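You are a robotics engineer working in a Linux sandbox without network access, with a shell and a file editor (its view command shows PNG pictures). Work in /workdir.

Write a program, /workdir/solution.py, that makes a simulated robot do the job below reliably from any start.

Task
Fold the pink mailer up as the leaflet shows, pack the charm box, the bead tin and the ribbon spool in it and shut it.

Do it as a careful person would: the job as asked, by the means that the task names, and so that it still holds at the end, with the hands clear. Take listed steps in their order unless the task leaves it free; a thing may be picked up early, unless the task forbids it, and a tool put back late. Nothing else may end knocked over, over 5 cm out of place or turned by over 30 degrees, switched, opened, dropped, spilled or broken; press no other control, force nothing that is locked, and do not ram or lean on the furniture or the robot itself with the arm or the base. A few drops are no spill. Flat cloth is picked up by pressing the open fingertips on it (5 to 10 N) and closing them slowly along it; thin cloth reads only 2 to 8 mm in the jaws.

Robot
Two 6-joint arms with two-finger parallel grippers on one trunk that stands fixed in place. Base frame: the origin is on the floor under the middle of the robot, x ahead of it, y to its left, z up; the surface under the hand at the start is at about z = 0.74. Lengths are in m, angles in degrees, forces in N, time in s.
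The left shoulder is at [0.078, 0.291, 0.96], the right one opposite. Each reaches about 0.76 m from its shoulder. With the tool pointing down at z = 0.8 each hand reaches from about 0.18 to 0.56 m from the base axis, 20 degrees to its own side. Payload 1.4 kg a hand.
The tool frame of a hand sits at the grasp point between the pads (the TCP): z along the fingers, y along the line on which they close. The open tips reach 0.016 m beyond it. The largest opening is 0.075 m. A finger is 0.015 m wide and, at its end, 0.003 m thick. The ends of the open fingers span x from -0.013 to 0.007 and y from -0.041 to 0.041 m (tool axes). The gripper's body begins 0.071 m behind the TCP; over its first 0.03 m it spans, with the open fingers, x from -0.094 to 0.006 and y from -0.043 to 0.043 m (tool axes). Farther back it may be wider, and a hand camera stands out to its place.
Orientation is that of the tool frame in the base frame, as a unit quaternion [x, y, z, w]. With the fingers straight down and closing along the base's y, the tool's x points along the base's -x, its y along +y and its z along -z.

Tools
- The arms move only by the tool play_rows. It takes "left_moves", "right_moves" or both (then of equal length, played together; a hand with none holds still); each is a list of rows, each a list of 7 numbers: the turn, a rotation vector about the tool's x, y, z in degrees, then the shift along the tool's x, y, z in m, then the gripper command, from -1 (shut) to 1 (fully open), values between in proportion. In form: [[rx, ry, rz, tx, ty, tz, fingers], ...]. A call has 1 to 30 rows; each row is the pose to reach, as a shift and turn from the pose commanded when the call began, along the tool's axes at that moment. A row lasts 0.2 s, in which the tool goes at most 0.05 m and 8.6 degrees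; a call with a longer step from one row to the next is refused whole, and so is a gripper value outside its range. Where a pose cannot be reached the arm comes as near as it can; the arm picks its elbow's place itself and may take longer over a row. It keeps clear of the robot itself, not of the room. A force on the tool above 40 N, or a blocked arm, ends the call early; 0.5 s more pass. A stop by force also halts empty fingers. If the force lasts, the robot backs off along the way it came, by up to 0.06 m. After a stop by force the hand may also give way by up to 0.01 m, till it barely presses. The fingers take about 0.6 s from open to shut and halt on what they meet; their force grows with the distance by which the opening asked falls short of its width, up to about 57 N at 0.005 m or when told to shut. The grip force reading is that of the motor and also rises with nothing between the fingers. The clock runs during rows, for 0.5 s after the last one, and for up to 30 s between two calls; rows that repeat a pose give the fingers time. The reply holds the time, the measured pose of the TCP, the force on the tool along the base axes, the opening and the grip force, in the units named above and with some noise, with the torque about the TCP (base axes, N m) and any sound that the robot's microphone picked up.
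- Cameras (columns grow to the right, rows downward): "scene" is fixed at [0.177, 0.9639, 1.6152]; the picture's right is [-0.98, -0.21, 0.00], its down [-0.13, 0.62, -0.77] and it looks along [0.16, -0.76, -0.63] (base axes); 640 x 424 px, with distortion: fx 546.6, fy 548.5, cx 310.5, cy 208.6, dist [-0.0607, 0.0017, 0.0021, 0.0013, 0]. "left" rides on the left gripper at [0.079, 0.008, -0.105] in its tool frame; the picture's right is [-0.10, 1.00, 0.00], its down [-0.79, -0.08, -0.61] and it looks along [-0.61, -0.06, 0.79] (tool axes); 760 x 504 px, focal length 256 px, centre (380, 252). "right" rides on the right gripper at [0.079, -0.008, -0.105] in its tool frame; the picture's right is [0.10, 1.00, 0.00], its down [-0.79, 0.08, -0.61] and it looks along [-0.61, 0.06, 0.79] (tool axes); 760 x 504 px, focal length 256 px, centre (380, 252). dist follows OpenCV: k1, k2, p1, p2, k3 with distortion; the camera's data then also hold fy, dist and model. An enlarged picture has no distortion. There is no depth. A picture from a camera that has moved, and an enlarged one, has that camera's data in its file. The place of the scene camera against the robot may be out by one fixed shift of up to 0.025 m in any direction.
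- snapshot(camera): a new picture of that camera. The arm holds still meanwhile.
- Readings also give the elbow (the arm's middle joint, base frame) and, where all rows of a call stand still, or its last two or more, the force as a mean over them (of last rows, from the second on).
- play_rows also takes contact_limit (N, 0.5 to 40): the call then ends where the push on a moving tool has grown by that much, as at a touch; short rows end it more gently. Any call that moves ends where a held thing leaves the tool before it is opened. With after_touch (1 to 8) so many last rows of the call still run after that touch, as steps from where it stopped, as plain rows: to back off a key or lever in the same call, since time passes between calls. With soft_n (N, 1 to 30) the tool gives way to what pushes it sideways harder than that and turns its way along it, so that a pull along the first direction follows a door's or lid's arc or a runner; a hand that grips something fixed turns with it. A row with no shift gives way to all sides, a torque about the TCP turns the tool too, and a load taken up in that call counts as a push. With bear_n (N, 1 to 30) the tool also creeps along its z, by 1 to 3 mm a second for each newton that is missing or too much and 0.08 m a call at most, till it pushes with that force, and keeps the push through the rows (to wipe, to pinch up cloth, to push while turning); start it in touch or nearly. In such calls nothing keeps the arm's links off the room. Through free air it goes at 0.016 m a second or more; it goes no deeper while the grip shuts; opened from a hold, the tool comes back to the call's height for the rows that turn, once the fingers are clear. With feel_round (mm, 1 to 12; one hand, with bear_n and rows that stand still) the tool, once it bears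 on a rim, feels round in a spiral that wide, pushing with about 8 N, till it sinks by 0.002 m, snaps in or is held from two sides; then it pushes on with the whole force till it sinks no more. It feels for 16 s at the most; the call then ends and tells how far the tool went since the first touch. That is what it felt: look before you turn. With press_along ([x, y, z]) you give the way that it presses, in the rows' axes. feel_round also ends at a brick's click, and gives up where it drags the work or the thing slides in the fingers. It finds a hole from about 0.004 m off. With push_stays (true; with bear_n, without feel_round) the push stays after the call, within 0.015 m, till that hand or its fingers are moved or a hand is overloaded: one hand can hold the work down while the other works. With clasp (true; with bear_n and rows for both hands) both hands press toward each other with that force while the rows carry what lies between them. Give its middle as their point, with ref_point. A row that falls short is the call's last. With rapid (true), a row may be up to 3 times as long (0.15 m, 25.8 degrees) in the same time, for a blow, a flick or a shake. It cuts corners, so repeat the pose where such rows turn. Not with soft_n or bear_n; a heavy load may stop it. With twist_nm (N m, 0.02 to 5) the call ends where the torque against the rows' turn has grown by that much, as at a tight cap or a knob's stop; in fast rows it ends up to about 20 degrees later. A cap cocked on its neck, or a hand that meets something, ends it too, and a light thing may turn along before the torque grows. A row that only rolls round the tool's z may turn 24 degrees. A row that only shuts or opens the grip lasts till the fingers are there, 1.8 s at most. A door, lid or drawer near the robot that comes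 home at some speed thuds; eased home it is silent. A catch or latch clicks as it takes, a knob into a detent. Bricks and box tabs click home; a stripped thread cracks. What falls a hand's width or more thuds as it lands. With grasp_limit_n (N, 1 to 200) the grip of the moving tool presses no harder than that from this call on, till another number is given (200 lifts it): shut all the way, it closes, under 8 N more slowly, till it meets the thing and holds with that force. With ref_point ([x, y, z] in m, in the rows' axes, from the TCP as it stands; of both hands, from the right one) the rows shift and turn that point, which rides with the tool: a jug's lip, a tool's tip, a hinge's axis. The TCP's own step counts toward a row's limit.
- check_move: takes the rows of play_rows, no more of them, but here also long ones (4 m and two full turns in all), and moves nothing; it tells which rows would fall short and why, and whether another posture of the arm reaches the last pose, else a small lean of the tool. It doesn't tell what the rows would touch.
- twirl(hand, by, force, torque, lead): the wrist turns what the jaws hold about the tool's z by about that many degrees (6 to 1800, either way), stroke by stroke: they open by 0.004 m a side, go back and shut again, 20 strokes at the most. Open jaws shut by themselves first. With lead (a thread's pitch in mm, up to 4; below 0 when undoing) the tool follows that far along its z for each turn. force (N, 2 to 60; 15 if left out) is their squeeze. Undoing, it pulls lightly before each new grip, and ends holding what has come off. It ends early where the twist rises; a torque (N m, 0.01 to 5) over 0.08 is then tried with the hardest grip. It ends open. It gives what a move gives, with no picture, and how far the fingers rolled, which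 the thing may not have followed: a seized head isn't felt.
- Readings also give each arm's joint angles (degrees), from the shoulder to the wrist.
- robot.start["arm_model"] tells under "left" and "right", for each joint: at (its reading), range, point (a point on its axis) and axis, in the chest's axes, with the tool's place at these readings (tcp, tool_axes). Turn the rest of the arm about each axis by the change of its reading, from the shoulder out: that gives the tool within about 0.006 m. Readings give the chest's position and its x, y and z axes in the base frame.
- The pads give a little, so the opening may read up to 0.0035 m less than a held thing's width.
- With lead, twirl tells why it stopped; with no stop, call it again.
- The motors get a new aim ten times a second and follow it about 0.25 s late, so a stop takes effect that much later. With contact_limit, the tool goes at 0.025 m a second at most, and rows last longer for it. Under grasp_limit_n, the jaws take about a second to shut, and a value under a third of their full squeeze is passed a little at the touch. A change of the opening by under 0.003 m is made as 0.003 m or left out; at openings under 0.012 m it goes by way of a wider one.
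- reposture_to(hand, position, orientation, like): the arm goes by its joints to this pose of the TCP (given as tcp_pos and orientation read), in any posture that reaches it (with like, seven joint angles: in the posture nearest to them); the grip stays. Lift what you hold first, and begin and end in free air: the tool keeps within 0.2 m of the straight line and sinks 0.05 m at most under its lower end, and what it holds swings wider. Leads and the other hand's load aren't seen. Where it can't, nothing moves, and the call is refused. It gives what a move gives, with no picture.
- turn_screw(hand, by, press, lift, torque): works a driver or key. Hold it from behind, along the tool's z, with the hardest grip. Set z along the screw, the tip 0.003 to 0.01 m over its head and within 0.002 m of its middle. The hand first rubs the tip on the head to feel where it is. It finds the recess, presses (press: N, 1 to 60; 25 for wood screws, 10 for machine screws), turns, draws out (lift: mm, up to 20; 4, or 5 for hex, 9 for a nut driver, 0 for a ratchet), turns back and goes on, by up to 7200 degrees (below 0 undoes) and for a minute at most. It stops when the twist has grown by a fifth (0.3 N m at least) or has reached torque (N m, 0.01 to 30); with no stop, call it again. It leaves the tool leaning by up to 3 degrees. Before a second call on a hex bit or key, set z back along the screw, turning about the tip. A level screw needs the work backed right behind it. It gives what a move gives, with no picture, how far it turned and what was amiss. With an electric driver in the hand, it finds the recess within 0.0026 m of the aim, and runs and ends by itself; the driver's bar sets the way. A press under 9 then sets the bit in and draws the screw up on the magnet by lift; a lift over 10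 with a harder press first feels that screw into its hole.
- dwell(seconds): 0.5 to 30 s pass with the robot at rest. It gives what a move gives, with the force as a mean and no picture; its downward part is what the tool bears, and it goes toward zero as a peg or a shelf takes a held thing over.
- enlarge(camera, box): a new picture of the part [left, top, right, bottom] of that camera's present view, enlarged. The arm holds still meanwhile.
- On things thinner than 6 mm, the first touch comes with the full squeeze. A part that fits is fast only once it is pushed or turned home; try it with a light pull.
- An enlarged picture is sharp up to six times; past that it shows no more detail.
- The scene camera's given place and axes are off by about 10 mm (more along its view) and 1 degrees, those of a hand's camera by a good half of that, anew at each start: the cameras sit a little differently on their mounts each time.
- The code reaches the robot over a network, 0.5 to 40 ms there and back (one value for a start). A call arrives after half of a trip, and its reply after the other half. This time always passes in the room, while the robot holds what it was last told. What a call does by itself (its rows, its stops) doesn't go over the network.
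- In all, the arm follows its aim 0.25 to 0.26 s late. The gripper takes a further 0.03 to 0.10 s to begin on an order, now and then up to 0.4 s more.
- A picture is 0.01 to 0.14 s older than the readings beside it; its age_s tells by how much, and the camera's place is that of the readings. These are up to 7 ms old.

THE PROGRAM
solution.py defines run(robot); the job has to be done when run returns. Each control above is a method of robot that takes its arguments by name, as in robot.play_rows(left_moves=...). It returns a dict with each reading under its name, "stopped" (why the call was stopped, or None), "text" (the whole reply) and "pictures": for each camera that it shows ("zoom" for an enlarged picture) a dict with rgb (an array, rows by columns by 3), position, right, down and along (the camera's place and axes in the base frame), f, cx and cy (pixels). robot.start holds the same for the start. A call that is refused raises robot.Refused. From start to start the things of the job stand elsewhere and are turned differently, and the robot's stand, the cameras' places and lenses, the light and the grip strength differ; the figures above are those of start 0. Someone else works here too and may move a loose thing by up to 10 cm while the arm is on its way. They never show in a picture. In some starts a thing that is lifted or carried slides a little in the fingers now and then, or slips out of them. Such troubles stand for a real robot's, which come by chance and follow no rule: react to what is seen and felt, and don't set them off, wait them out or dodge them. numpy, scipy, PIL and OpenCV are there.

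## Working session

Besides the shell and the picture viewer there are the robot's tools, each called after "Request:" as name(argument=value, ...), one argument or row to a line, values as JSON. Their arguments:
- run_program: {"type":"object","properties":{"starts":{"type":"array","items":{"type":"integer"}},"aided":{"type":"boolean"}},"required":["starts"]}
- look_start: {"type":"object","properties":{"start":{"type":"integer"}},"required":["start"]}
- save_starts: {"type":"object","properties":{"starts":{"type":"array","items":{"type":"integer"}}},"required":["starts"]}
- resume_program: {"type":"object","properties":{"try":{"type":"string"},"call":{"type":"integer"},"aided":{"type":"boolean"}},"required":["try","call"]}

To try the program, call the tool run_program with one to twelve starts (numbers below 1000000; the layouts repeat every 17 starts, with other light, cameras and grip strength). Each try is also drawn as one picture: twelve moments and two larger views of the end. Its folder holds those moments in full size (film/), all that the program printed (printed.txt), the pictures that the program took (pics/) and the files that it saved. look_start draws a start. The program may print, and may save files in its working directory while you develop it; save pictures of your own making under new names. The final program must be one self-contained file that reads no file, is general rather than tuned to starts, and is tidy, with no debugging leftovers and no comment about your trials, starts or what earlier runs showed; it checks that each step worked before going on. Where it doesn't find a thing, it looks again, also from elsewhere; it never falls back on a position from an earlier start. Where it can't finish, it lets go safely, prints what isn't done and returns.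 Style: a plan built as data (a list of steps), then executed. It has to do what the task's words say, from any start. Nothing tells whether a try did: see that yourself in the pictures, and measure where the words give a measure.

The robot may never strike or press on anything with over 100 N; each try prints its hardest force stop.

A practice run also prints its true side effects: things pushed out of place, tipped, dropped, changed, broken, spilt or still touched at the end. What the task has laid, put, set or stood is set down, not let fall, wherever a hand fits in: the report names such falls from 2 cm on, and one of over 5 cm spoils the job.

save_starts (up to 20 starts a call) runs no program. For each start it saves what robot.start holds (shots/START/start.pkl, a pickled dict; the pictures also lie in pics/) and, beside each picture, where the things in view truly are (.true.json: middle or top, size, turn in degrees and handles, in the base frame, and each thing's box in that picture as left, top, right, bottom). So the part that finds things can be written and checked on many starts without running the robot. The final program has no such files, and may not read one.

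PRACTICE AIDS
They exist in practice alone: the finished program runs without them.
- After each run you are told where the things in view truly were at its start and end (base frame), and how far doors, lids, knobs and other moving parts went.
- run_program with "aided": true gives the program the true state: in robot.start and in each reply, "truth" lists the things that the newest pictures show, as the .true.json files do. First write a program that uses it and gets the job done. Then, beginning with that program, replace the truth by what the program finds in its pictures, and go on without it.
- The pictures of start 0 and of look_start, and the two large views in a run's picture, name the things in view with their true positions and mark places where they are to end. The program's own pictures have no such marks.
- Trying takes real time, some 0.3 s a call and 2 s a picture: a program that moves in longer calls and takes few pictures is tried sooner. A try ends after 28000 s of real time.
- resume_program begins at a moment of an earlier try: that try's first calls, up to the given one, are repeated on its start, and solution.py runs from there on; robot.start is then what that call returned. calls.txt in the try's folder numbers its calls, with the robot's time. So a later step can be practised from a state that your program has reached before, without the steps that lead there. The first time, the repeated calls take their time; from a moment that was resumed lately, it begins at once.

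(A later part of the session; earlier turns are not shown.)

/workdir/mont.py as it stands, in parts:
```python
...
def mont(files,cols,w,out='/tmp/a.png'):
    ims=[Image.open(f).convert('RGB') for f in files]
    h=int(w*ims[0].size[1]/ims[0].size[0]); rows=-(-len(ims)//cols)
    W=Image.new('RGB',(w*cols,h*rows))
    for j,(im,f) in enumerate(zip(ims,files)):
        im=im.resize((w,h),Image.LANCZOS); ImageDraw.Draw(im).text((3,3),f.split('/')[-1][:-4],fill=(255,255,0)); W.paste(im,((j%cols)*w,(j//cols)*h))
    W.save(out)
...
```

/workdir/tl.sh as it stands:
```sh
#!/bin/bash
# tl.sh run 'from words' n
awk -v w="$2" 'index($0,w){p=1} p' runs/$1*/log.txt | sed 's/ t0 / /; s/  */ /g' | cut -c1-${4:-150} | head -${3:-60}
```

```bash
cd /workdir; cat src/f_items.py; cat src/c_vision.py; ls runs/096_start34/pics | head -40; ./tl.sh 096_start34 'find the tray' 8
```

```text
# ---------------------------------------------------------------- the tray and what is to be packed

TRAY_HALF, TRAY_FLOOR, ITEM_HEIGHT = np.array([0.145, 0.06]), 0.004, 0.017

# An item is gripped across its width. Its colour is told by its red and blue against its green, and by how much print
# it bears; it counts as found where a match scores at least so much.
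Item = namedtuple("Item", "length width round hole least colour")
ITEMS = {"charm box": Item(0.044, 0.056, False, 0, 0.6,
                           lambda red, green, blue, print_: (red + blue > 0.09) & (blue > 0) & (print_ > 0.015)),
         "bead tin": Item(0.048, 0.048, True, 0, 0.75,
                          lambda red, green, blue, print_: (abs(red) < 0.2) & (blue > -0.1) & (green > -1)),
         "ribbon spool": Item(0.05, 0.05, True, 0.016, 0.7,
                              lambda red, green, blue, print_: red < -0.25)}


def rectangle(half_x, half_y):
    return np.array([(-half_x, -half_y), (half_x, -half_y), (half_x, half_y), (-half_x, half_y)])


def find_tray(pictures):
    def vote(picture):
        return (picture.colour[..., 1] < 0.45) * 1.0 - picture.pale()

    return match_outline(pictures, vote, rectangle(*TRAY_HALF), range(-90, 90, 3))


def edge_field(image, least):
    """At each pixel the doubled direction of the edge there, as a vector of a length up to 1."""
    dx, dy = (cv2.Sobel(np.atleast_3d(image).astype(np.float32), cv2.CV_32F, *d).reshape(*image.shape[:2], -1) / 8 for d in ((1, 0), (0, 1)))
    return np.dstack([(dx * dx - dy * dy).sum(2), 2 * (dx * dy).sum(2)]) / ((dx * dx + dy * dy).sum(2, keepdims=True) + least ** 2)


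def item_pattern(item, yaw, cell):
    """What the edge field and the colour vote of the item's top look like, weighted so that a perfect match makes 1."""
    grid = np.arange(-round(0.04 / cell), round(0.04 / cell) + 1) * cell
    x, y = np.tensordot(rot(Z, -yaw)[:2, :2], np.meshgrid(grid, grid), 1)
    beyond = np.hypot(x, y) - item.width / 2 if item.round else np.maximum(abs(x) - item.length / 2, abs(y) - item.width / 2)
    rim, inside = np.exp(-(beyond / max(cell, 0.001)) ** 2), (beyond < -0.002) & (np.hypot(x, y) >= item.hole)
    return np.dstack([0.6 * edge_field(beyond, 1e-6) * (rim / rim.sum())[..., None], 0.4 * inside / inside.sum()]).astype(np.float32)


def in_sight(picture, shape, T, steps):
    """Where on this grid in the plane z = 0 of the pose T the mailer does not stand in the camera's way."""
    grid = np.stack(np.meshgrid(steps[::4], steps[::4], [0]), -1)[:, :, 0]
    gaps = shape.first_hit(picture.pose[:3, 3], app(T, grid).reshape(-1, 3))[1].reshape(grid.shape[:2])
    return np.kron(gaps > 0, np.ones((4, 4)))[:len(steps), :len(steps)]


def match_item(picture, shape, item, around, reach, cell, yaws):
    """The pose, within reach of the pose `around` and at its height, at which the item's top fits best, and how well."""
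    steps = np.arange(-round((reach + 0.04) / cell), round((reach + 0.04) / cell) + 1) * cell
    top = shifted(around, ITEM_HEIGHT * Z)
    shade = cv2.GaussianBlur(picture.from_above(picture.shade + 9, top, steps, steps), (0, 0), 0.0007 / cell) - 9
    green = shade[..., 1]
    print_ = cv2.GaussianBlur(abs(green - cv2.GaussianBlur(green, (0, 0), 0.002 / cell)), (0, 0), 0.004 / cell)
    vote = item.colour(shade[..., 0] - green, green, shade[..., 2] - green, print_) * 2.0 - 1
    shown = (green > -4) * in_sight(picture, shape, top, steps)
    field = (np.dstack([edge_field(shade, 25 * cell), vote]) * shown[..., None]).astype(np.float32)
    best, margin = (-1, None), round(0.04 / cell)
    for yaw in [0] if item.round else yaws:
        _, score, _, (i, j) = cv2.minMaxLoc(cv2.matchTemplate(field, item_pattern(item, yaw, cell), cv2.TM_CCORR))
        if score > best[0]:
            best = score, around @ pose(rot(Z, yaw), (steps[i + margin], steps[j + margin], 0))
    return best[::-1]


def find_item(picture, shape, name, around, reach):
    """The pose of the middle of the item's bottom, or None. The shape is that of the mailer."""
    place, _ = match_item(picture, shape, ITEMS[name], around, reach, 0.0015, range(-90, 90, 6))
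    place, score = match_item(picture, shape, ITEMS[name], place, 0.004, 0.0005, range(-5, 6))
    return place if score > ITEMS[name].least else None


# ---------------------------------------------------------------- pictures

class Picture:
    def __init__(self, data):
        self.rgb = np.asarray(data["rgb"])
        self.pose = pose(frame(data["along"], data["right"]), data["position"])
        self.focal = np.array([data["f"], data.get("fy", data["f"])])
        self.centre = np.array([data["cx"], data["cy"]])
        self.distortion = data.get("dist")
        smooth = cv2.GaussianBlur(self.rgb.astype(np.float32), (0, 0), 0.7)
        self.light = smooth.mean(2)
        self.colour = smooth / self.white(smooth)
        self.shade = np.log(self.colour + 0.02)
        self.pinkness = self.colour @ np.float32([1, -2, 1])

    def white(self, smooth):
        """The colour of the table top, which is the commonest pale thing."""
        pixels = smooth[::4, ::4].reshape(-1, 3) + 1
        pale = pixels[(np.abs(np.log(pixels[:, 0] / pixels[:, 1]) - 0.05) < 0.15) & (pixels[:, 1] > 90)]
        if len(pale) < 200:
            return np.array([200.0, 190.0, 172.0], np.float32)
        return np.median(pale[pale[:, 1] >= np.median(pale[:, 1])], axis=0)

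    def card(self):
        """From 1 where it is pink to -1 where it is not; 0 where it is dark, as the robot's hands are."""
        vote = np.clip((self.shade @ np.float32([1, -2, 1]) - 0.18) / 0.07, -1, 1)
        return np.where((vote < 0) & (self.shade[..., 1] < -0.75) | (self.shade[..., 0] < -1.7), 0, vote)

    def pale(self):
        red, green, blue = np.moveaxis(self.shade, 2, 0)
        return (np.abs(red - green) < 0.12) & (np.abs(blue - green) < 0.2) & (green > -0.6)

    def project(self, points, camera=None):
        """Pixels of points; those behind the camera come out far off the picture."""
        local = app(inv(self.pose if camera is None else camera), points)
        x, y = np.moveaxis(local[..., :2] / np.maximum(local[..., 2:], 1e-4), -1, 0)
        if self.distortion is not None:
            k1, k2, p1, p2, k3 = self.distortion
            r = np.minimum(x * x + y * y, 1.0)
            scale = 1 + r * (k1 + r * (k2 + r * k3))
            x, y = x * scale + 2 * p1 * x * y + p2 * (r + 2 * x * x), y * scale + 2 * p2 * x * y + p1 * (r + 2 * y * y)
        return self.centre + self.focal * np.stack([x, y], -1)

    def points(self, pixels, depth, aside=0.0):
        """The points at this depth behind pixels of a picture without distortion, shifted aside along its axes."""
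        return app(self.pose, np.c_[(pixels - self.centre) / self.focal * depth + aside, depth])

    def from_above(self, image, T, xs, ys):
        """The image spread over the grid xs, ys of the plane z = 0 of the pose T; zero outside the view."""
        grid = np.stack([*np.meshgrid(xs, ys), np.zeros((len(ys), len(xs)))], -1)
        pixels = np.clip(self.project(app(T, grid)), -50, 5000).astype(np.float32)
        return cv2.remap(image.astype(np.float32), pixels, None, cv2.INTER_LINEAR)


def find_fingertips(pictures):
    """Directions to both fingertips in the camera's axes, from enlarged pictures with different backgrounds."""
    light = np.max([p.light / np.percentile(p.light, 70) for p in pictures], axis=0)
    dark = light < (np.percentile(light, 5) + np.percentile(light, 50)) / 2
    count, labels, stats, _ = cv2.connectedComponentsWithStats(dark.astype(np.uint8))
    fingers = sorted(range(1, count), key=lambda i: -stats[i, cv2.CC_STAT_AREA])[:2]
    if len(fingers) < 2 or min(stats[fingers, cv2.CC_STAT_AREA]) < 1500:
        raise Trouble("a hand's camera does not show its fingertips")
    focal, centre, tips = pictures[0].focal, pictures[0].centre, []
    for finger in fingers:
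        rows, columns = np.nonzero(labels == finger)
        tip = np.array([columns[rows < rows.min() + 0.006 * focal[0]].mean(), rows.min()])
        tips.append((tip - centre) / focal)
    return np.array(sorted(tips, key=lambda tip: tip[0]))


def edge_marks(corners, spacing=0.004):
    """Points along the sides of a closed outline, and the direction of the side at each."""
    points, directions = [], []
    for a, b in zip(corners, np.roll(corners, -1, axis=0)):
        length = np.linalg.norm(b - a)
        if length >= 0.005:
            count = max(1, int((length - 0.003) / spacing))
            along = 0.0015 + (np.arange(count) + 0.5) / count * (length - 0.003)
            points += [a + (b - a) * t / length for t in along]
            directions += [(b - a) / length] * count
    return np.array(points), np.array(directions)


def across_edges(picture, points, directions, outward, camera=None):
    """The pixels of edge points, and the outward normal of the edge at each."""
    pixels = picture.project(points, camera)
    tangent = picture.project(points + 1e-4 * directions, camera) - pixels
    normals = tangent[:, ::-1] * (-1, 1) / (np.linalg.norm(tangent, axis=1, keepdims=True) + 1e-12)
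    return pixels, normals * np.sign(((picture.project(points + 1e-4 * outward, camera) - pixels) * normals).sum(1, keepdims=True))


def profiles(image, pixels, normals, offsets):
    """The image's values at these offsets along each normal; not a number outside the picture."""
    return map_coordinates(image, np.moveaxis(pixels[:, None] + normals[:, None] * offsets[:, None], -1, 0)[::-1], order=1, cval=np.nan)


def summit(rows):
    """For each row: the index of its highest value, between the samples, and that value."""
    rows = np.nan_to_num(rows, nan=-1.0)
    index, best = np.arange(len(rows)), rows[:, 1:-1].argmax(1) + 1
    before, peak, after = (rows[index, best + k] for k in (-1, 0, 1))
    return best + np.clip(0.5 * (before - after) / np.minimum(before - 2 * peak + after, -1e-6), -1, 1), peak


def pink_ends(picture, pixels, normals, reach):
    """Search along each normal for the end of the pink against something light: whether it is found, and how far out."""
    pinkness = profiles(picture.pinkness, pixels, normals, np.arange(-reach - 2, reach + 2.1, 0.5))
    index, drop = summit(pinkness[:, :-6] - pinkness[:, 6:])
    offsets = 0.5 * index - reach - 0.5
    behind = profiles(picture.colour[..., 1], pixels + normals * offsets[:, None], normals, np.array([4.0]))[:, 0]
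    return (drop > 0.1) & (behind > 0.45), offsets


000_left.json
000_left.png
000_right.json
000_right.png
000_scene.json
000_scene.png
003_left.json
003_left.png
004_right.json
004_right.png
005_scene.json
005_scene.png
010_right.json
010_right.png
014_right.json
014_right.png
015_zoom.json
015_zoom.png
018_right.json
018_right.png
021_right.json
021_right.png
025_right.json
025_right.png
028_right.json
028_right.png
029_zoom.json
029_zoom.png
033_right.json
033_right.png
036_right.json
036_right.png
039_right.json
039_right.png
043_right.json
043_right.png
044_zoom.json
044_zoom.png
047_right.json
047_right.png
== find the tray #1 call 105 t=84
107 find_tray:19 l[42 348 222] e[0 1 1] f[0.1 -0.1 0.2] w59.9 |0,-1,0 
 find_tray (0.785,0.065,0.0) 0.52
 seen (0.282,-0.158,-8.3) q0.97 0s ERR -0.7,1.1,0.0 
tray (0.785,0.065,0.0) pry(0.375,-0.195,-26.0) fold(0.375,-0.120,-65.0) right ears(0.375,-0.195,-9.0) left ears(0.360,-0.195,-3.0) right side(0.362,-0
== slide the blank between the hands #1 call 112 t=90
114 slide:46 l[-1 205 83] e[1 0 0] f[0.1 -0.1 -0] w0.0 r[28 -172 82] e[1 2 1] f[0.1 0.3 0.7] w0.0 |0,-1,-0 
117 slide:49 l[0 204 13] e[0 1 0] f[-0.1 0.1 0.1] w0.0 r[28 -171 13] e[2 1 0] f[0 0.2 1] w0.0 |0,-1,-0 
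```

```bash
cd /workdir; grep -h "find_tray (" runs/*/log.txt | awk '{print $2,$3}' | sort -k2 | head -70; cat dev/ti.py
```

```text
(0.785,0.065,0.0) 0.52
(0.385,0.195,-12.0) 0.59
(0.380,0.200,-15.0) 0.60
(0.390,0.200,-12.0) 0.60
(0.420,0.095,15.0) 0.60
(0.430,0.095,15.0) 0.62
(0.450,0.235,-3.0) 0.67
(0.360,0.195,-6.0) 0.68
(0.365,0.220,3.0) 0.68
(0.455,0.235,-3.0) 0.68
(0.340,0.205,-6.0) 0.70
(0.395,0.170,3.0) 0.70
(0.360,0.165,-15.0) 0.72
(0.390,0.170,3.0) 0.72
(0.460,0.235,-3.0) 0.72
(0.360,0.165,-15.0) 0.74
(0.420,0.145,-15.0) 0.74
(0.430,0.090,15.0) 0.74
(0.330,0.195,0.0) 0.75
(0.460,0.155,-9.0) 0.75
(0.460,0.155,-9.0) 0.75
(0.505,0.115,9.0) 0.75
(0.360,0.160,0.0) 0.76
(0.450,0.105,3.0) 0.76
(0.460,0.165,0.0) 0.76
(0.550,0.045,3.0) 0.76
(0.370,0.160,0.0) 0.77
(0.465,0.105,3.0) 0.77
(0.510,0.115,9.0) 0.77
(0.540,0.050,3.0) 0.77
(0.355,0.150,0.0) 0.78
(0.355,0.150,0.0) 0.79
(0.550,0.050,3.0) 0.79
(0.370,0.160,0.0) 0.80
(0.515,0.120,9.0) 0.80
(0.460,0.165,0.0) 0.83
"""item finder on recorded pictures: true score and error, best false score"""
import sys; sys.path.insert(0,'/workdir/dev')
from gl import *
from multiprocessing import Pool
def cases(r):
    S=sorted(glob.glob(f'/workdir/runs/{r}/state_*.pkl')); N=[int(f[-8:-4]) for f in S]+[9999]
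    P=sorted((int(os.path.basename(p).split('_')[0]),p) for p in glob.glob(f'/workdir/runs/{r}/pics/*.png')); P=[p for n,p in P if n>0]
    C=[int(l.split()[0]) for l in open(f'/workdir/runs/{r}/calls.txt') if 'snapshot' in l or 'enlarge' in l]
    for f,a,b in zip(S,N,N[1:]):
        s=pickle.load(open(f,'rb'))
        if not s.step.startswith('pack') or s.tries[s.step]>1: continue
        for n,p in [(n,p) for n,p in zip(C,P) if p.endswith('left.png') and a<n<=b][:2]:
            j=json.load(open(p[:-3]+'json')); j['rgb']=cv2.imread(p)[...,::-1]; pic=Picture(j); arm=s.arms['left']
            R=pic.pose@inv(arm.given_mount); q=arm.solve(R,arm.posture(R)[0])[0]; pic.pose=arm.true_pose(q)@arm.mount
            yield n,'snap',pic,s.M,s.angles,s.T,s.off_
    for f in sorted(glob.glob(f'/workdir/runs/{r}/data_*.pkl')):
        d=pickle.load(open(f,'rb'))
        if d['step'].startswith('pack') and len(d['pictures'])==1 and (d['kind']=='box' or d['step'].endswith(d['name'])): yield int(f.split('_')[-2]),d['kind'],unpack_pic(d['pictures'][0]),d['M'],d['angles'],d['T'],d['off']
def one(r):
    out=[]
    for n,kind,p,M,A,T,off in list(cases(r))[:16]:
        sh=Shape(M,A)
        for name in ITEMS:
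            t=T[name]; I=off@pose(rot(Z,t['yaw']+90),np.array(t['centre'])-.0085*Z)
            P,s0=match_item(p,sh,ITEMS[name],shifted(on_table(.42,.05,0),.004*Z),.3,.0015,range(-90,90,6)); P,s=match_item(p,sh,ITEMS[name],P,.004,.0005,range(-5,6))
            e=np.linalg.norm((P-I)[:2,3])*1000
            px=p.project(app(I,.017*Z)); vis=(px>25).all() and px[0]<735 and px[1]<215 and sh.first_hit(p.pose[:3,3],app(I,[(.02,0,.017),(-.02,0,.017),(0,.02,.017),(0,-.02,.017)]))[1].min()>0
            out.append((r,n,kind,name,s,e,vis))
    return out
if __name__=='__main__':
    R=sum(Pool(2).map(one,sys.argv[1:]),[])
    for name in ITEMS:
        Q=[r for r in R if r[3]==name]
        print(name,'right',np.round(sorted(r[4] for r in Q if r[5]<8 and r[6])[:8],2),'n',sum(r[5]<8 and r[6] for r in Q),'false',[(r[0][-2:],r[1],round(r[4],2),round(r[5])) for r in sorted(Q,key=lambda r:-r[4]) if r[5]>=6][:6],'missed',[(r[0][-2:],r[1]) for r in Q if r[6] and (r[5]>=8 or r[4]<ITEMS[name].least)])
```

```bash
cd /workdir; cat src/d_blank.py | head -60; ls runs/096_start34/pics/10[5-9]* runs/096_start34/pics/11*; python3 - <<'E'
import glob,os
for r in sorted(glob.glob('/workdir/runs/09[46]*')):
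    P=sorted((int(os.path.basename(p).split('_')[0]),p) for p in glob.glob(r+'/pics/*.png'))
    print(r,[os.path.basename(p) for n,p in P if 100<n<125])
E
```

```text
# ---------------------------------------------------------------- the flat blank

HALF_OUTLINE = np.array([
    (-110, 0), (-111.5, 5.4), (-115.3, 9.3), (-120.8, 10.8), (-120.8, 90), (-118.7, 90), (-116.8, 118.5), (-103, 143.4),
    (-65.4, 143.4), (-61.4, 139), (-59.8, 139), (-59.8, 156.3), (-55.9, 156.3), (-52.8, 222.3), (52.8, 222.3),
    (55.9, 156.3), (59.8, 156.3), (59.8, 139), (61.4, 139), (65.4, 143.4), (103, 143.4), (116.8, 118.5), (118.7, 90),
    (120.8, 90), (122.5, 82), (127.2, 96.8), (137.6, 110.4), (153.2, 123.5), (171.4, 134.7), (209.4, 134.7),
    (227.6, 82.3), (234.8, 82.3), (234.8, 76.8), (272.2, 76.6), (280.8, 73.3), (288.3, 65.6), (291, 56.8), (291, 0)]) / 1000
OUTLINE = np.vstack([HALF_OUTLINE, (HALF_OUTLINE * (1, -1))[-2:0:-1]])
RIM = edge_marks(np.c_[OUTLINE, np.full(len(OUTLINE), CARD)])


def match_outline(pictures, vote, outline, yaws):
    """The pose on the table at which the outline best encloses the votes for it, and how well it does (up to 1)."""
    cell = 0.005
    xs, ys = np.arange(-0.2, 1.1, cell), np.arange(-0.9, 0.8, cell)
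    votes = np.clip(sum(p.from_above(vote(p), on_table(0, 0, 0), xs, ys) for p in pictures), -1, 1)
    half, best = int(np.linalg.norm(outline, axis=1).max() / cell) + 8, (-1, None)
    for yaw in yaws:
        shape = np.zeros((2 * half + 1, 2 * half + 1), np.float32)
        cv2.fillPoly(shape, [np.round(outline @ rot(Z, yaw)[:2, :2].T / cell + half).astype(np.int32)], 1)
        pattern = 2 * shape - cv2.dilate(shape, np.ones((13, 13)))
        _, score, _, (i, j) = cv2.minMaxLoc(cv2.matchTemplate(votes, pattern, cv2.TM_CCORR) / np.abs(pattern).sum())
        if score > best[0]:
            best = score, on_table(xs[i + half], ys[j + half], yaw)
    return best[1], best[0]


def find_blank(pictures):
    return match_outline(pictures, Picture.card, OUTLINE, range(-180, 180, 3))


def fit_flat(picture, mailer):
    """The camera's pose in the axes of the flat blank, from its outline; None if that is not seen well."""
    points, directions = RIM
    outward, camera = np.cross(Z, directions), inv(mailer) @ picture.pose
    for reach in (45, 45, 35, 25, 18, 12, 6, 4, 3):
        pixels, normals = across_edges(picture, points, directions, outward, camera)
        found, offsets = pink_ends(picture, pixels, normals, reach)
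        edges = pixels + normals * offsets[:, None]

        def misses(v):
            across = ((picture.project(points[found], camera @ nudge(v)) - edges[found]) * normals[found]).sum(1)
            return np.r_[across, v * (0.5, 0.5, 0.5, 0.03, 0.03, 0.03)]

        fit = least_squares(misses, np.zeros(6), loss="cauchy", f_scale=reach / 5, x_scale=(1, 1, 1, 4, 4, 4), max_nfev=25)
        camera = camera @ nudge(fit.x)
    return camera if (np.abs(fit.fun[:-6]) < 0.7).sum() > 120 else None


# ---------------------------------------------------------------- calibration

TIP_BOX = [260, 150, 500, 290]
TIP_OPENING = 0.06
TIP_MARKS = np.array([(0.004, side * (TIP_OPENING / 2 + 0.0015), 0.016) for side in (-1, 1)])


def rim_in_view(camera, mailer):
    """How many points of the blank's rim a hand's camera should see, past its gripper and the robot's plate."""
    points = app(mailer, RIM[0])
runs/096_start34/pics/105_left.json
runs/096_start34/pics/105_left.png
runs/096_start34/pics/108_left.json
runs/096_start34/pics/108_left.png
runs/096_start34/pics/111_left.json
runs/096_start34/pics/111_left.png
runs/096_start34/pics/112_zoom.json
runs/096_start34/pics/112_zoom.png
runs/096_start34/pics/117_zoom.json
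runs/096_start34/pics/117_zoom.png
runs/096_start34/pics/118_zoom.json
runs/096_start34/pics/118_zoom.png
/workdir/runs/094_start19 ['101_left.png', '105_left.png', '108_left.png', '111_left.png', '112_zoom.png', '116_zoom.png', '117_zoom.png', '121_left.png', '124_zoom.png']
/workdir/runs/094_start20 ['102_left.png', '106_left.png', '109_left.png', '112_left.png', '113_zoom.png', '117_zoom.png', '118_zoom.png', '122_left.png']
/workdir/runs/094_start22 ['104_left.png', '107_left.png', '111_left.png', '112_zoom.png', '115_zoom.png', '116_zoom.png', '120_left.png', '123_zoom.png', '124_zoom.png']
/workdir/runs/094_start23 ['101_left.png', '104_left.png', '108_left.png', '111_left.png', '112_zoom.png', '116_zoom.png', '117_zoom.png', '120_left.png', '124_zoom.png']
/workdir/runs/094_start25 ['101_left.png', '104_left.png', '108_left.png', '111_left.png', '112_zoom.png', '116_zoom.png', '117_zoom.png', '120_left.png', '123_zoom.png', '124_zoom.png']
/workdir/runs/094_start26 ['101_left.png', '104_left.png', '108_left.png', '111_left.png', '112_zoom.png', '116_zoom.png', '117_zoom.png', '120_left.png', '123_zoom.png', '124_zoom.png']
/workdir/runs/094_start27 ['101_left.png', '104_left.png', '107_left.png', '111_left.png', '112_zoom.png', '115_zoom.png', '116_zoom.png', '120_left.png', '123_zoom.png', '124_zoom.png']
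/workdir/runs/094_start28 ['102_left.png', '106_left.png', '109_left.png', '113_left.png', '114_zoom.png', '117_zoom.png', '118_zoom.png', '122_left.png']
/workdir/runs/094_start29 ['102_left.png', '105_left.png', '109_left.png', '113_left.png', '114_zoom.png', '117_zoom.png', '118_zoom.png', '122_left.png']
/workdir/runs/094_start30 ['102_left.png', '105_left.png', '109_left.png', '112_left.png', '113_zoom.png', '117_zoom.png', '118_zoom.png', '121_left.png', '124_zoom.png']
/workdir/runs/094_start32 ['101_left.png', '105_left.png', '108_left.png', '111_left.png', '112_zoom.png', '117_zoom.png', '118_zoom.png', '121_left.png']
/workdir/runs/094_start33 ['101_left.png', '104_left.png', '108_left.png', '111_left.png', '112_zoom.png', '116_zoom.png', '117_zoom.png', '120_left.png', '124_zoom.png']
/workdir/runs/096_start28 ['102_left.png', '106_left.png', '109_left.png', '113_left.png', '114_zoom.png', '117_zoom.png', '118_zoom.png', '122_left.png']
/workdir/runs/096_start33 ['101_left.png', '104_left.png', '108_left.png', '111_left.png', '112_zoom.png', '116_zoom.png', '117_zoom.png', '120_left.png', '124_zoom.png']
/workdir/runs/096_start34 ['101_left.png', '105_left.png', '108_left.png', '111_left.png', '112_zoom.png', '117_zoom.png', '118_zoom.png', '121_left.png']
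/workdir/runs/096_start35 ['103_left.png', '106_left.png', '109_left.png', '113_left.png', '114_zoom.png', '117_zoom.png', '118_zoom.png', '122_left.png']
/workdir/runs/096_start36 ['101_left.png', '105_left.png', '108_left.png', '111_left.png', '112_zoom.png', '116_zoom.png', '117_zoom.png', '121_left.png', '124_zoom.png']
/workdir/runs/096_start38 ['102_left.png', '105_left.png', '109_left.png', '112_left.png', '113_zoom.png', '117_zoom.png', '118_zoom.png', '121_left.png']
/workdir/runs/096_start39 ['101_left.png', '104_left.png', '108_left.png', '111_left.png', '112_zoom.png', '116_zoom.png', '117_zoom.png', '120_left.png', '124_zoom.png']
/workdir/runs/096_start41 ['102_left.png', '105_left.png', '109_left.png', '112_left.png', '113_zoom.png', '117_zoom.png', '118_zoom.png', '121_left.png', '124_zoom.png']
/workdir/runs/096_start43 ['104_left.png', '107_left.png', '111_left.png', '112_zoom.png', '115_zoom.png', '116_zoom.png', '120_left.png', '123_zoom.png', '124_zoom.png']
/workdir/runs/096_start46 ['103_left.png', '106_left.png', '110_left.png', '114_left.png', '115_zoom.png', '118_zoom.png', '119_zoom.png', '123_left.png']
/workdir/runs/096_start48 ['101_left.png', '104_left.png', '108_left.png', '111_left.png', '112_zoom.png', '116_zoom.png', '117_zoom.png', '120_left.png', '123_zoom.png', '124_zoom.png']
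/workdir/runs/096_start49 ['101_left.png', '104_left.png', '108_left.png', '111_left.png', '112_zoom.png', '117_zoom.png', '118_zoom.png', '121_left.png']
```

```bash
cd /workdir; cat mont.py; python3 - <<'E'
import glob,os,cv2,numpy as np
ims=[]
for r in ['096_start34','096_start49','096_start28','096_start33']:
    P=sorted((int(os.path.basename(p).split('_')[0]),p) for p in glob.glob(f'/workdir/runs/{r}/pics/*.png'))
    P=[p for n,p in P if n>100]
    k=[i for i,p in enumerate(P) if 'zoom' in p][0]
    p=P[k+1] if False else None
    print(r,[os.path.basename(x) for x in P[:9]])
E
grep -n -E "snapshot|enlarge" runs/096_start34/calls.txt | sed -n 30,50p | cut -c1-100
```

```text
import sys,glob
from PIL import Image, ImageDraw
def mont(files,cols,w,out='/tmp/a.png'):
    ims=[Image.open(f).convert('RGB') for f in files]
    h=int(w*ims[0].size[1]/ims[0].size[0]); rows=-(-len(ims)//cols)
    W=Image.new('RGB',(w*cols,h*rows))
    for j,(im,f) in enumerate(zip(ims,files)):
        im=im.resize((w,h),Image.LANCZOS); ImageDraw.Draw(im).text((3,3),f.split('/')[-1][:-4],fill=(255,255,0)); W.paste(im,((j%cols)*w,(j//cols)*h))
    W.save(out)
if __name__=='__main__':
    cols,w=int(sys.argv[1]),int(sys.argv[2])
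    mont(sys.argv[3:],cols,w)
096_start34 ['101_left.png', '105_left.png', '108_left.png', '111_left.png', '112_zoom.png', '117_zoom.png', '118_zoom.png', '121_left.png', '125_zoom.png']
096_start49 ['101_left.png', '104_left.png', '108_left.png', '111_left.png', '112_zoom.png', '117_zoom.png', '118_zoom.png', '121_left.png', '125_zoom.png']
096_start28 ['102_left.png', '106_left.png', '109_left.png', '113_left.png', '114_zoom.png', '117_zoom.png', '118_zoom.png', '122_left.png', '125_zoom.png']
096_start33 ['101_left.png', '104_left.png', '108_left.png', '111_left.png', '112_zoom.png', '116_zoom.png', '117_zoom.png', '120_left.png', '124_zoom.png']
78:78 60.5 s snapshot
81:81 63.3 s snapshot
84:84 65.2 s snapshot
87:87 67.2 s snapshot
88:88 67.3 s enlarge
91:91 69.2 s snapshot
94:94 73.1 s snapshot
97:97 75.7 s snapshot
100:100 77.6 s snapshot
101:101 77.8 s enlarge
104:104 84.5 s enlarge
105:105 84.6 s enlarge
108:108 87.2 s snapshot
111:111 89.8 s enlarge
112:112 89.9 s enlarge
115:115 93.2 s snapshot
126:126 106.0 s enlarge
127:127 106.0 s enlarge
130:130 110.6 s snapshot
141:141 122.1 s enlarge
142:142 122.2 s enlarge
```

```bash
cd /workdir; cat > dev/pic.py <<'E'
"""picture file of a call number"""
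import glob,os
def pics(r):
    d=glob.glob(f'/workdir/runs/{r}*')[0]
    P=sorted((int(os.path.basename(p).split('_')[0]),p) for p in glob.glob(d+'/pics/*.png')); P=[p for n,p in P if n>0]
    C=[int(l.split()[0]) for l in open(d+'/calls.txt') if 'snapshot' in l or 'enlarge' in l]
    return dict(zip(C,P))
E
python3 - <<'E'
import sys; sys.path.insert(0,'/workdir/dev'); sys.path.insert(0,'/workdir')
from pic import pics
from mont import mont
mont([pics(r)[108] for r in ['096_start34','096_start49','096_start28','096_start33']],2,700)
E
```

```text
(no output)
```

View /tmp/a.png

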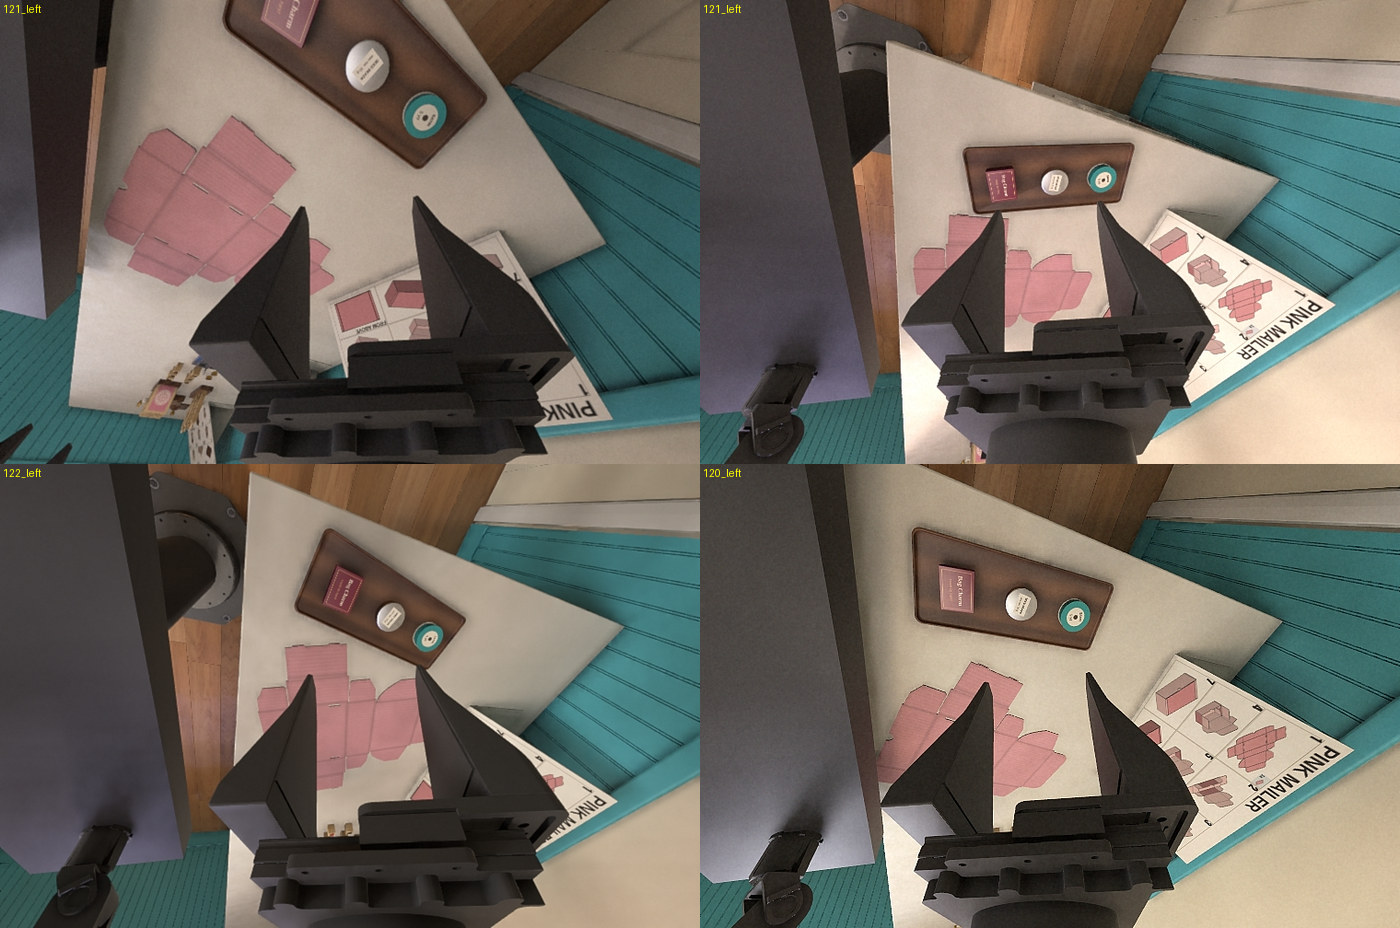

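```bash
cd /workdir; ./tl.sh 096_start38 'pry the front of the blank up #1' 15 230; ./tl.sh 096_start38 'pry the front of the blank up #5' 15 230;  ./tl.sh 096_start49 'pry the front of the blank up #3' 30 230; grep -c "== pry" runs/09*/log.txt | grep -v ":0" | tr '\n' ' '
```

```text
== pry the front of the blank up #1 call 127 t=108
129 pin_back_wall:58 r[106 -16 74] e[-1 1 -1] f[-0.2 -0.1 0.1] w0.0 l[-305 492 215] e[1 1 -1] f[0.3 0 -0.8] w0.0 |-0,0,0 
132 pin_back_wall:59 r[105 -16 11] e[0 1 0] f[-0.1 -0 0.5] w0.0 |-0,0,0 
134 pin_back_wall:60 r[103 -18 3] e[2 3 0] f[0.2 0.3 -2.8] w0.0 |-0,0,0 
136 pin_back_wall:61 r[102 -19 0] e[3 4 3] f[0.1 0.4 -20.5] w0.0 |-0,0,0 
138 pry:81 l[-112 56 105] e[0 -1 1] f[-0.2 0.3 0.7] w50.4 |-0,0,0 
140 pry:82 l[-106 54 9] e[2 1 0] f[-0.3 0.4 0.7] w50.4 |-0,0,0 
142 pry:83 l[-106 55 1] e[3 1 2] f[-0.1 0.3 -1.2] w50.4 |-0,0,0 
144 pry:84 l[-99 57 1] e[3 -2 1] f[3.2 -0.4 -2] w50.7 |-0,0,0 
146 pry:85 l[-98 58 1] e[2 -3 2] f[5.9 -0.4 -3.6] w50.7 |-0,0,0 
147 lift:77 l[-98 58 1] e[2 -3 2] f[5.9 -0.4 -3.6] w50.7 |-0,0,0 
Trouble as it went to lift the blank: left hand would fall short: row 12 (row 12: the arm would meet the other arm; short by 0.011 m and 1.0 degrees; no clear posture reaches the last pose from here; it does with the tool turned b
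149 lift:77 l[-10 66 140] e[-15 -11 11] f[-0.8 0.4 1.1] w50.4 |0,1,-0 
151 pry:87 l[-89 57 101] e[-3 -2 1] f[-1 0.4 0.9] w50.4 |-0,1,-0 
153 pry:88 l[-92 58 149] e[0 -3 3] f[-0.7 0.2 1.1] w50.4 |-0,1,-0 
== pry the front of the blank up #5 call 253 t=228
255 pin_back_wall:58 r[105 -16 73] e[-1 1 0] f[-0.2 -0.2 0.9] w0.0 l[-311 487 212] e[0 1 2] f[0 -0.1 2.4] w50.4 |0,-1,-0 
258 pin_back_wall:59 r[105 -16 11] e[0 1 0] f[-0.2 -0.1 0.8] w0.0 |0,-1,-0 
260 pin_back_wall:60 r[103 -18 3] e[2 3 0] f[0.1 0.2 -2.3] w0.0 |0,-1,-0 
262 pin_back_wall:61 r[102 -19 -1] e[3 4 4] f[0.1 0.3 -20.1] w0.0 |0,-1,-0 
264 pry:81 l[-112 55 105] e[0 0 2] f[-0.5 0.7 1.1] w50.4 |0,-1,-0 
266 pry:82 l[-106 53 8] e[3 3 1] f[-0.4 0.8 1.2] w50.4 |0,-1,-0 
268 pry:83 l[-107 54 1] e[5 2 2] f[-0.2 0.7 -0.7] w50.4 |0,-1,-0 
270 pry:84 l[-101 56 0] e[4 -1 2] f[3 0 -1.3] w50.7 |0,-1,-0 
272 pry:85 l[-97 60 1] e[1 -4 2] f[11.3 -0.4 -3.1] w51.3 |0,-1,-0 
274 lift:77 l[-3 82 120] e[-9 -27 41] f[-0.4 -0.5 0.7] w50.4 |0,-1,-0 
276 pry:87 l[-88 56 100] e[-4 -1 2] f[-1.1 0.4 1] w50.4 |0,-1,-0 
278 pry:88 l[-92 59 149] e[0 -3 3] f[-0.4 -0.1 0.8] w50.4 |0,-1,-0 
280 unpin:65 r[104 -17 83] e[0 1 0] f[0.2 0.2 -0.3] w0.0 |0,-1,-0 
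 seen (0.366,-0.242,-23.9) q0.96 0s ERR -0.8,-0.2,-0.0 
== pry the front of the blank up #3 call 204 t=176
206 pin_back_wall:58 r[106 -16 73] e[-1 1 -1] f[0.1 0.1 -0.2] w0.0 l[-313 443 215] e[-1 0 -1] f[-0.1 -0.1 -0.5] w49.9 |2,2,-0 
209 pin_back_wall:59 r[105 -16 11] e[0 1 0] f[-0 -0.1 0.5] w0.0 |2,2,-0 
211 pin_back_wall:60 r[102 -19 3] e[3 3 0] f[0.3 0.3 -2.8] w0.0 |2,2,-0 
213 pin_back_wall:61 r[101 -21 -3] e[4 6 6] f[0 0.3 -19.1] w0.0 |2,2,-0 
215 pry:81 l[-112 57 105] e[0 -2 1] f[-0.2 0.2 0.8] w49.9 |2,2,-0 
217 pry:82 l[-102 53 10] e[-1 2 -1] f[-0.5 0.4 0.5] w49.9 |2,2,-0 
219 pry:83 l[-104 54 3] e[2 1 -1] f[0.1 0 -2.2] w49.9 |2,2,-0 
221 pry:84 l[-95 55 4] e[-2 0 -1] f[2.8 -0.3 -2.2] w50.3 |2,2,-0 
223 pry:85 l[-92 57 4] e[-4 -2 -1] f[8.4 -0.5 -4.1] w50.7 |2,2,-0 
225 lift:77 l[1 69 140] e[-14 -14 21] f[-0.3 -0.4 0] w49.9 |4,4,-1 t2 BW=2
227 pry:87 l[-86 55 102] e[-6 0 0] f[-0.7 0 0.2] w49.9 |4,4,-1 t2 
229 pry:88 l[-91 57 150] e[-1 -2 2] f[-0.4 -0.2 0.5] w49.9 |4,4,-1 t2 
231 unpin:65 r[102 -19 82] e[0 2 0] f[0 0.3 0.8] w0.0 |3,4,-2 t1 
 seen (0.372,-0.204,-27.6) q0.97 0s ERR -0.9,-1.1,0.1 
== pry the front of the blank up #4 call 235 t=206
237 pin_back_wall:58 r[104 -16 73] e[0 0 0] f[-0.1 -0.3 0.6] w0.0 l[-326 432 215] e[-3 -2 -1] f[-0.2 -0.3 -2] w49.9 |1,1,-0 t1 
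240 pin_back_wall:59 r[104 -17 11] e[1 1 0] f[0.1 -0 -0] w0.0 |1,1,-0 t1 
242 pin_back_wall:60 r[101 -19 3] e[3 3 0] f[0.3 0.3 -2.7] w0.0 |1,1,-0 t2 
244 pin_back_wall:61 r[101 -20 -3] e[4 5 6] f[0.1 0.1 -18.8] w0.0 |1,1,-0 t2 
246 pry:81 l[-113 57 106] e[1 -2 1] f[-0.2 0.2 0.6] w49.9 |1,1,-0 t2 
248 pry:82 l[-106 55 10] e[3 0 -2] f[0 -0 -0] w49.9 |1,1,-0 t2 
250 pry:83 l[-105 54 3] e[3 1 -1] f[0.3 -0 -2.3] w49.9 |1,1,-0 t1 
252 pry:84 l[-94 56 4] e[-2 -1 -1] f[2.5 -0.2 -1.7] w50.3 |1,1,-0 t1 
254 pry:85 l[-91 57 4] e[-5 -2 -2] f[9.6 -0.5 -3.8] w51.1 |1,1,-0 t1 
256 lift:77 l[-13 65 135] e[0 -10 26] f[3.2 -0.1 -1.5] w50.3 |4,3,-1 t51 FW=7 BW=51 TIP=51
258 pry:87 l[-87 58 102] e[-5 -2 1] f[-1.1 0.1 1] w49.9 |4,3,-1 t17 FW=1 BW=17 TIP=17
260 pry:88 l[-91 58 151] e[-1 -3 1] f[-0.5 -0.3 0.6] w49.9 |3,3,-1 t17 
262 unpin:65 r[101 -19 82] e[0 2 0] f[-0.1 0.2 1.2] w0.0 |4,3,-1 t17 
 seen (0.374,-0.203,-29.0) BW=17 TIP=17 q0.98 0s ERR -2.0,-1.1,-0.0 
runs/093_start18/log.txt:2 runs/093_start19/log.txt:2 runs/093_start21/log.txt:1 runs/093_start22/log.txt:2 runs/093_start24/log.txt:3 runs/093_start25/log.txt:2 runs/093_start31/log.txt:4 runs/093_start32/log.txt:1 runs/094_start19/log.txt:2 runs/094_start20/log.txt:2 runs/094_start22/log.txt:2 runs/094_start23/log.txt:3 runs/094_start25/log.txt:1 runs/094_start26/log.txt:2 runs/094_start27/log.txt:1 runs/094_start28/log.txt:3 runs/094_start29/log.txt:1 runs/094_start30/log.txt:2 runs/094_start32/log.txt:2 runs/094_start33/log.txt:1 runs/096_start28/log.txt:3 runs/096_start33/log.txt:2 runs/096_start34/log.txt:1 runs/096_start35/log.txt:3 runs/096_start36/log.txt:2 runs/096_start38/log.txt:5 runs/096_start39/log.txt:2 runs/096_start41/log.txt:3 runs/096_start43/log.txt:1 runs/096_start46/log.txt:2 runs/096_start48/log.txt:2 runs/096_start49/log.txt:4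 
```

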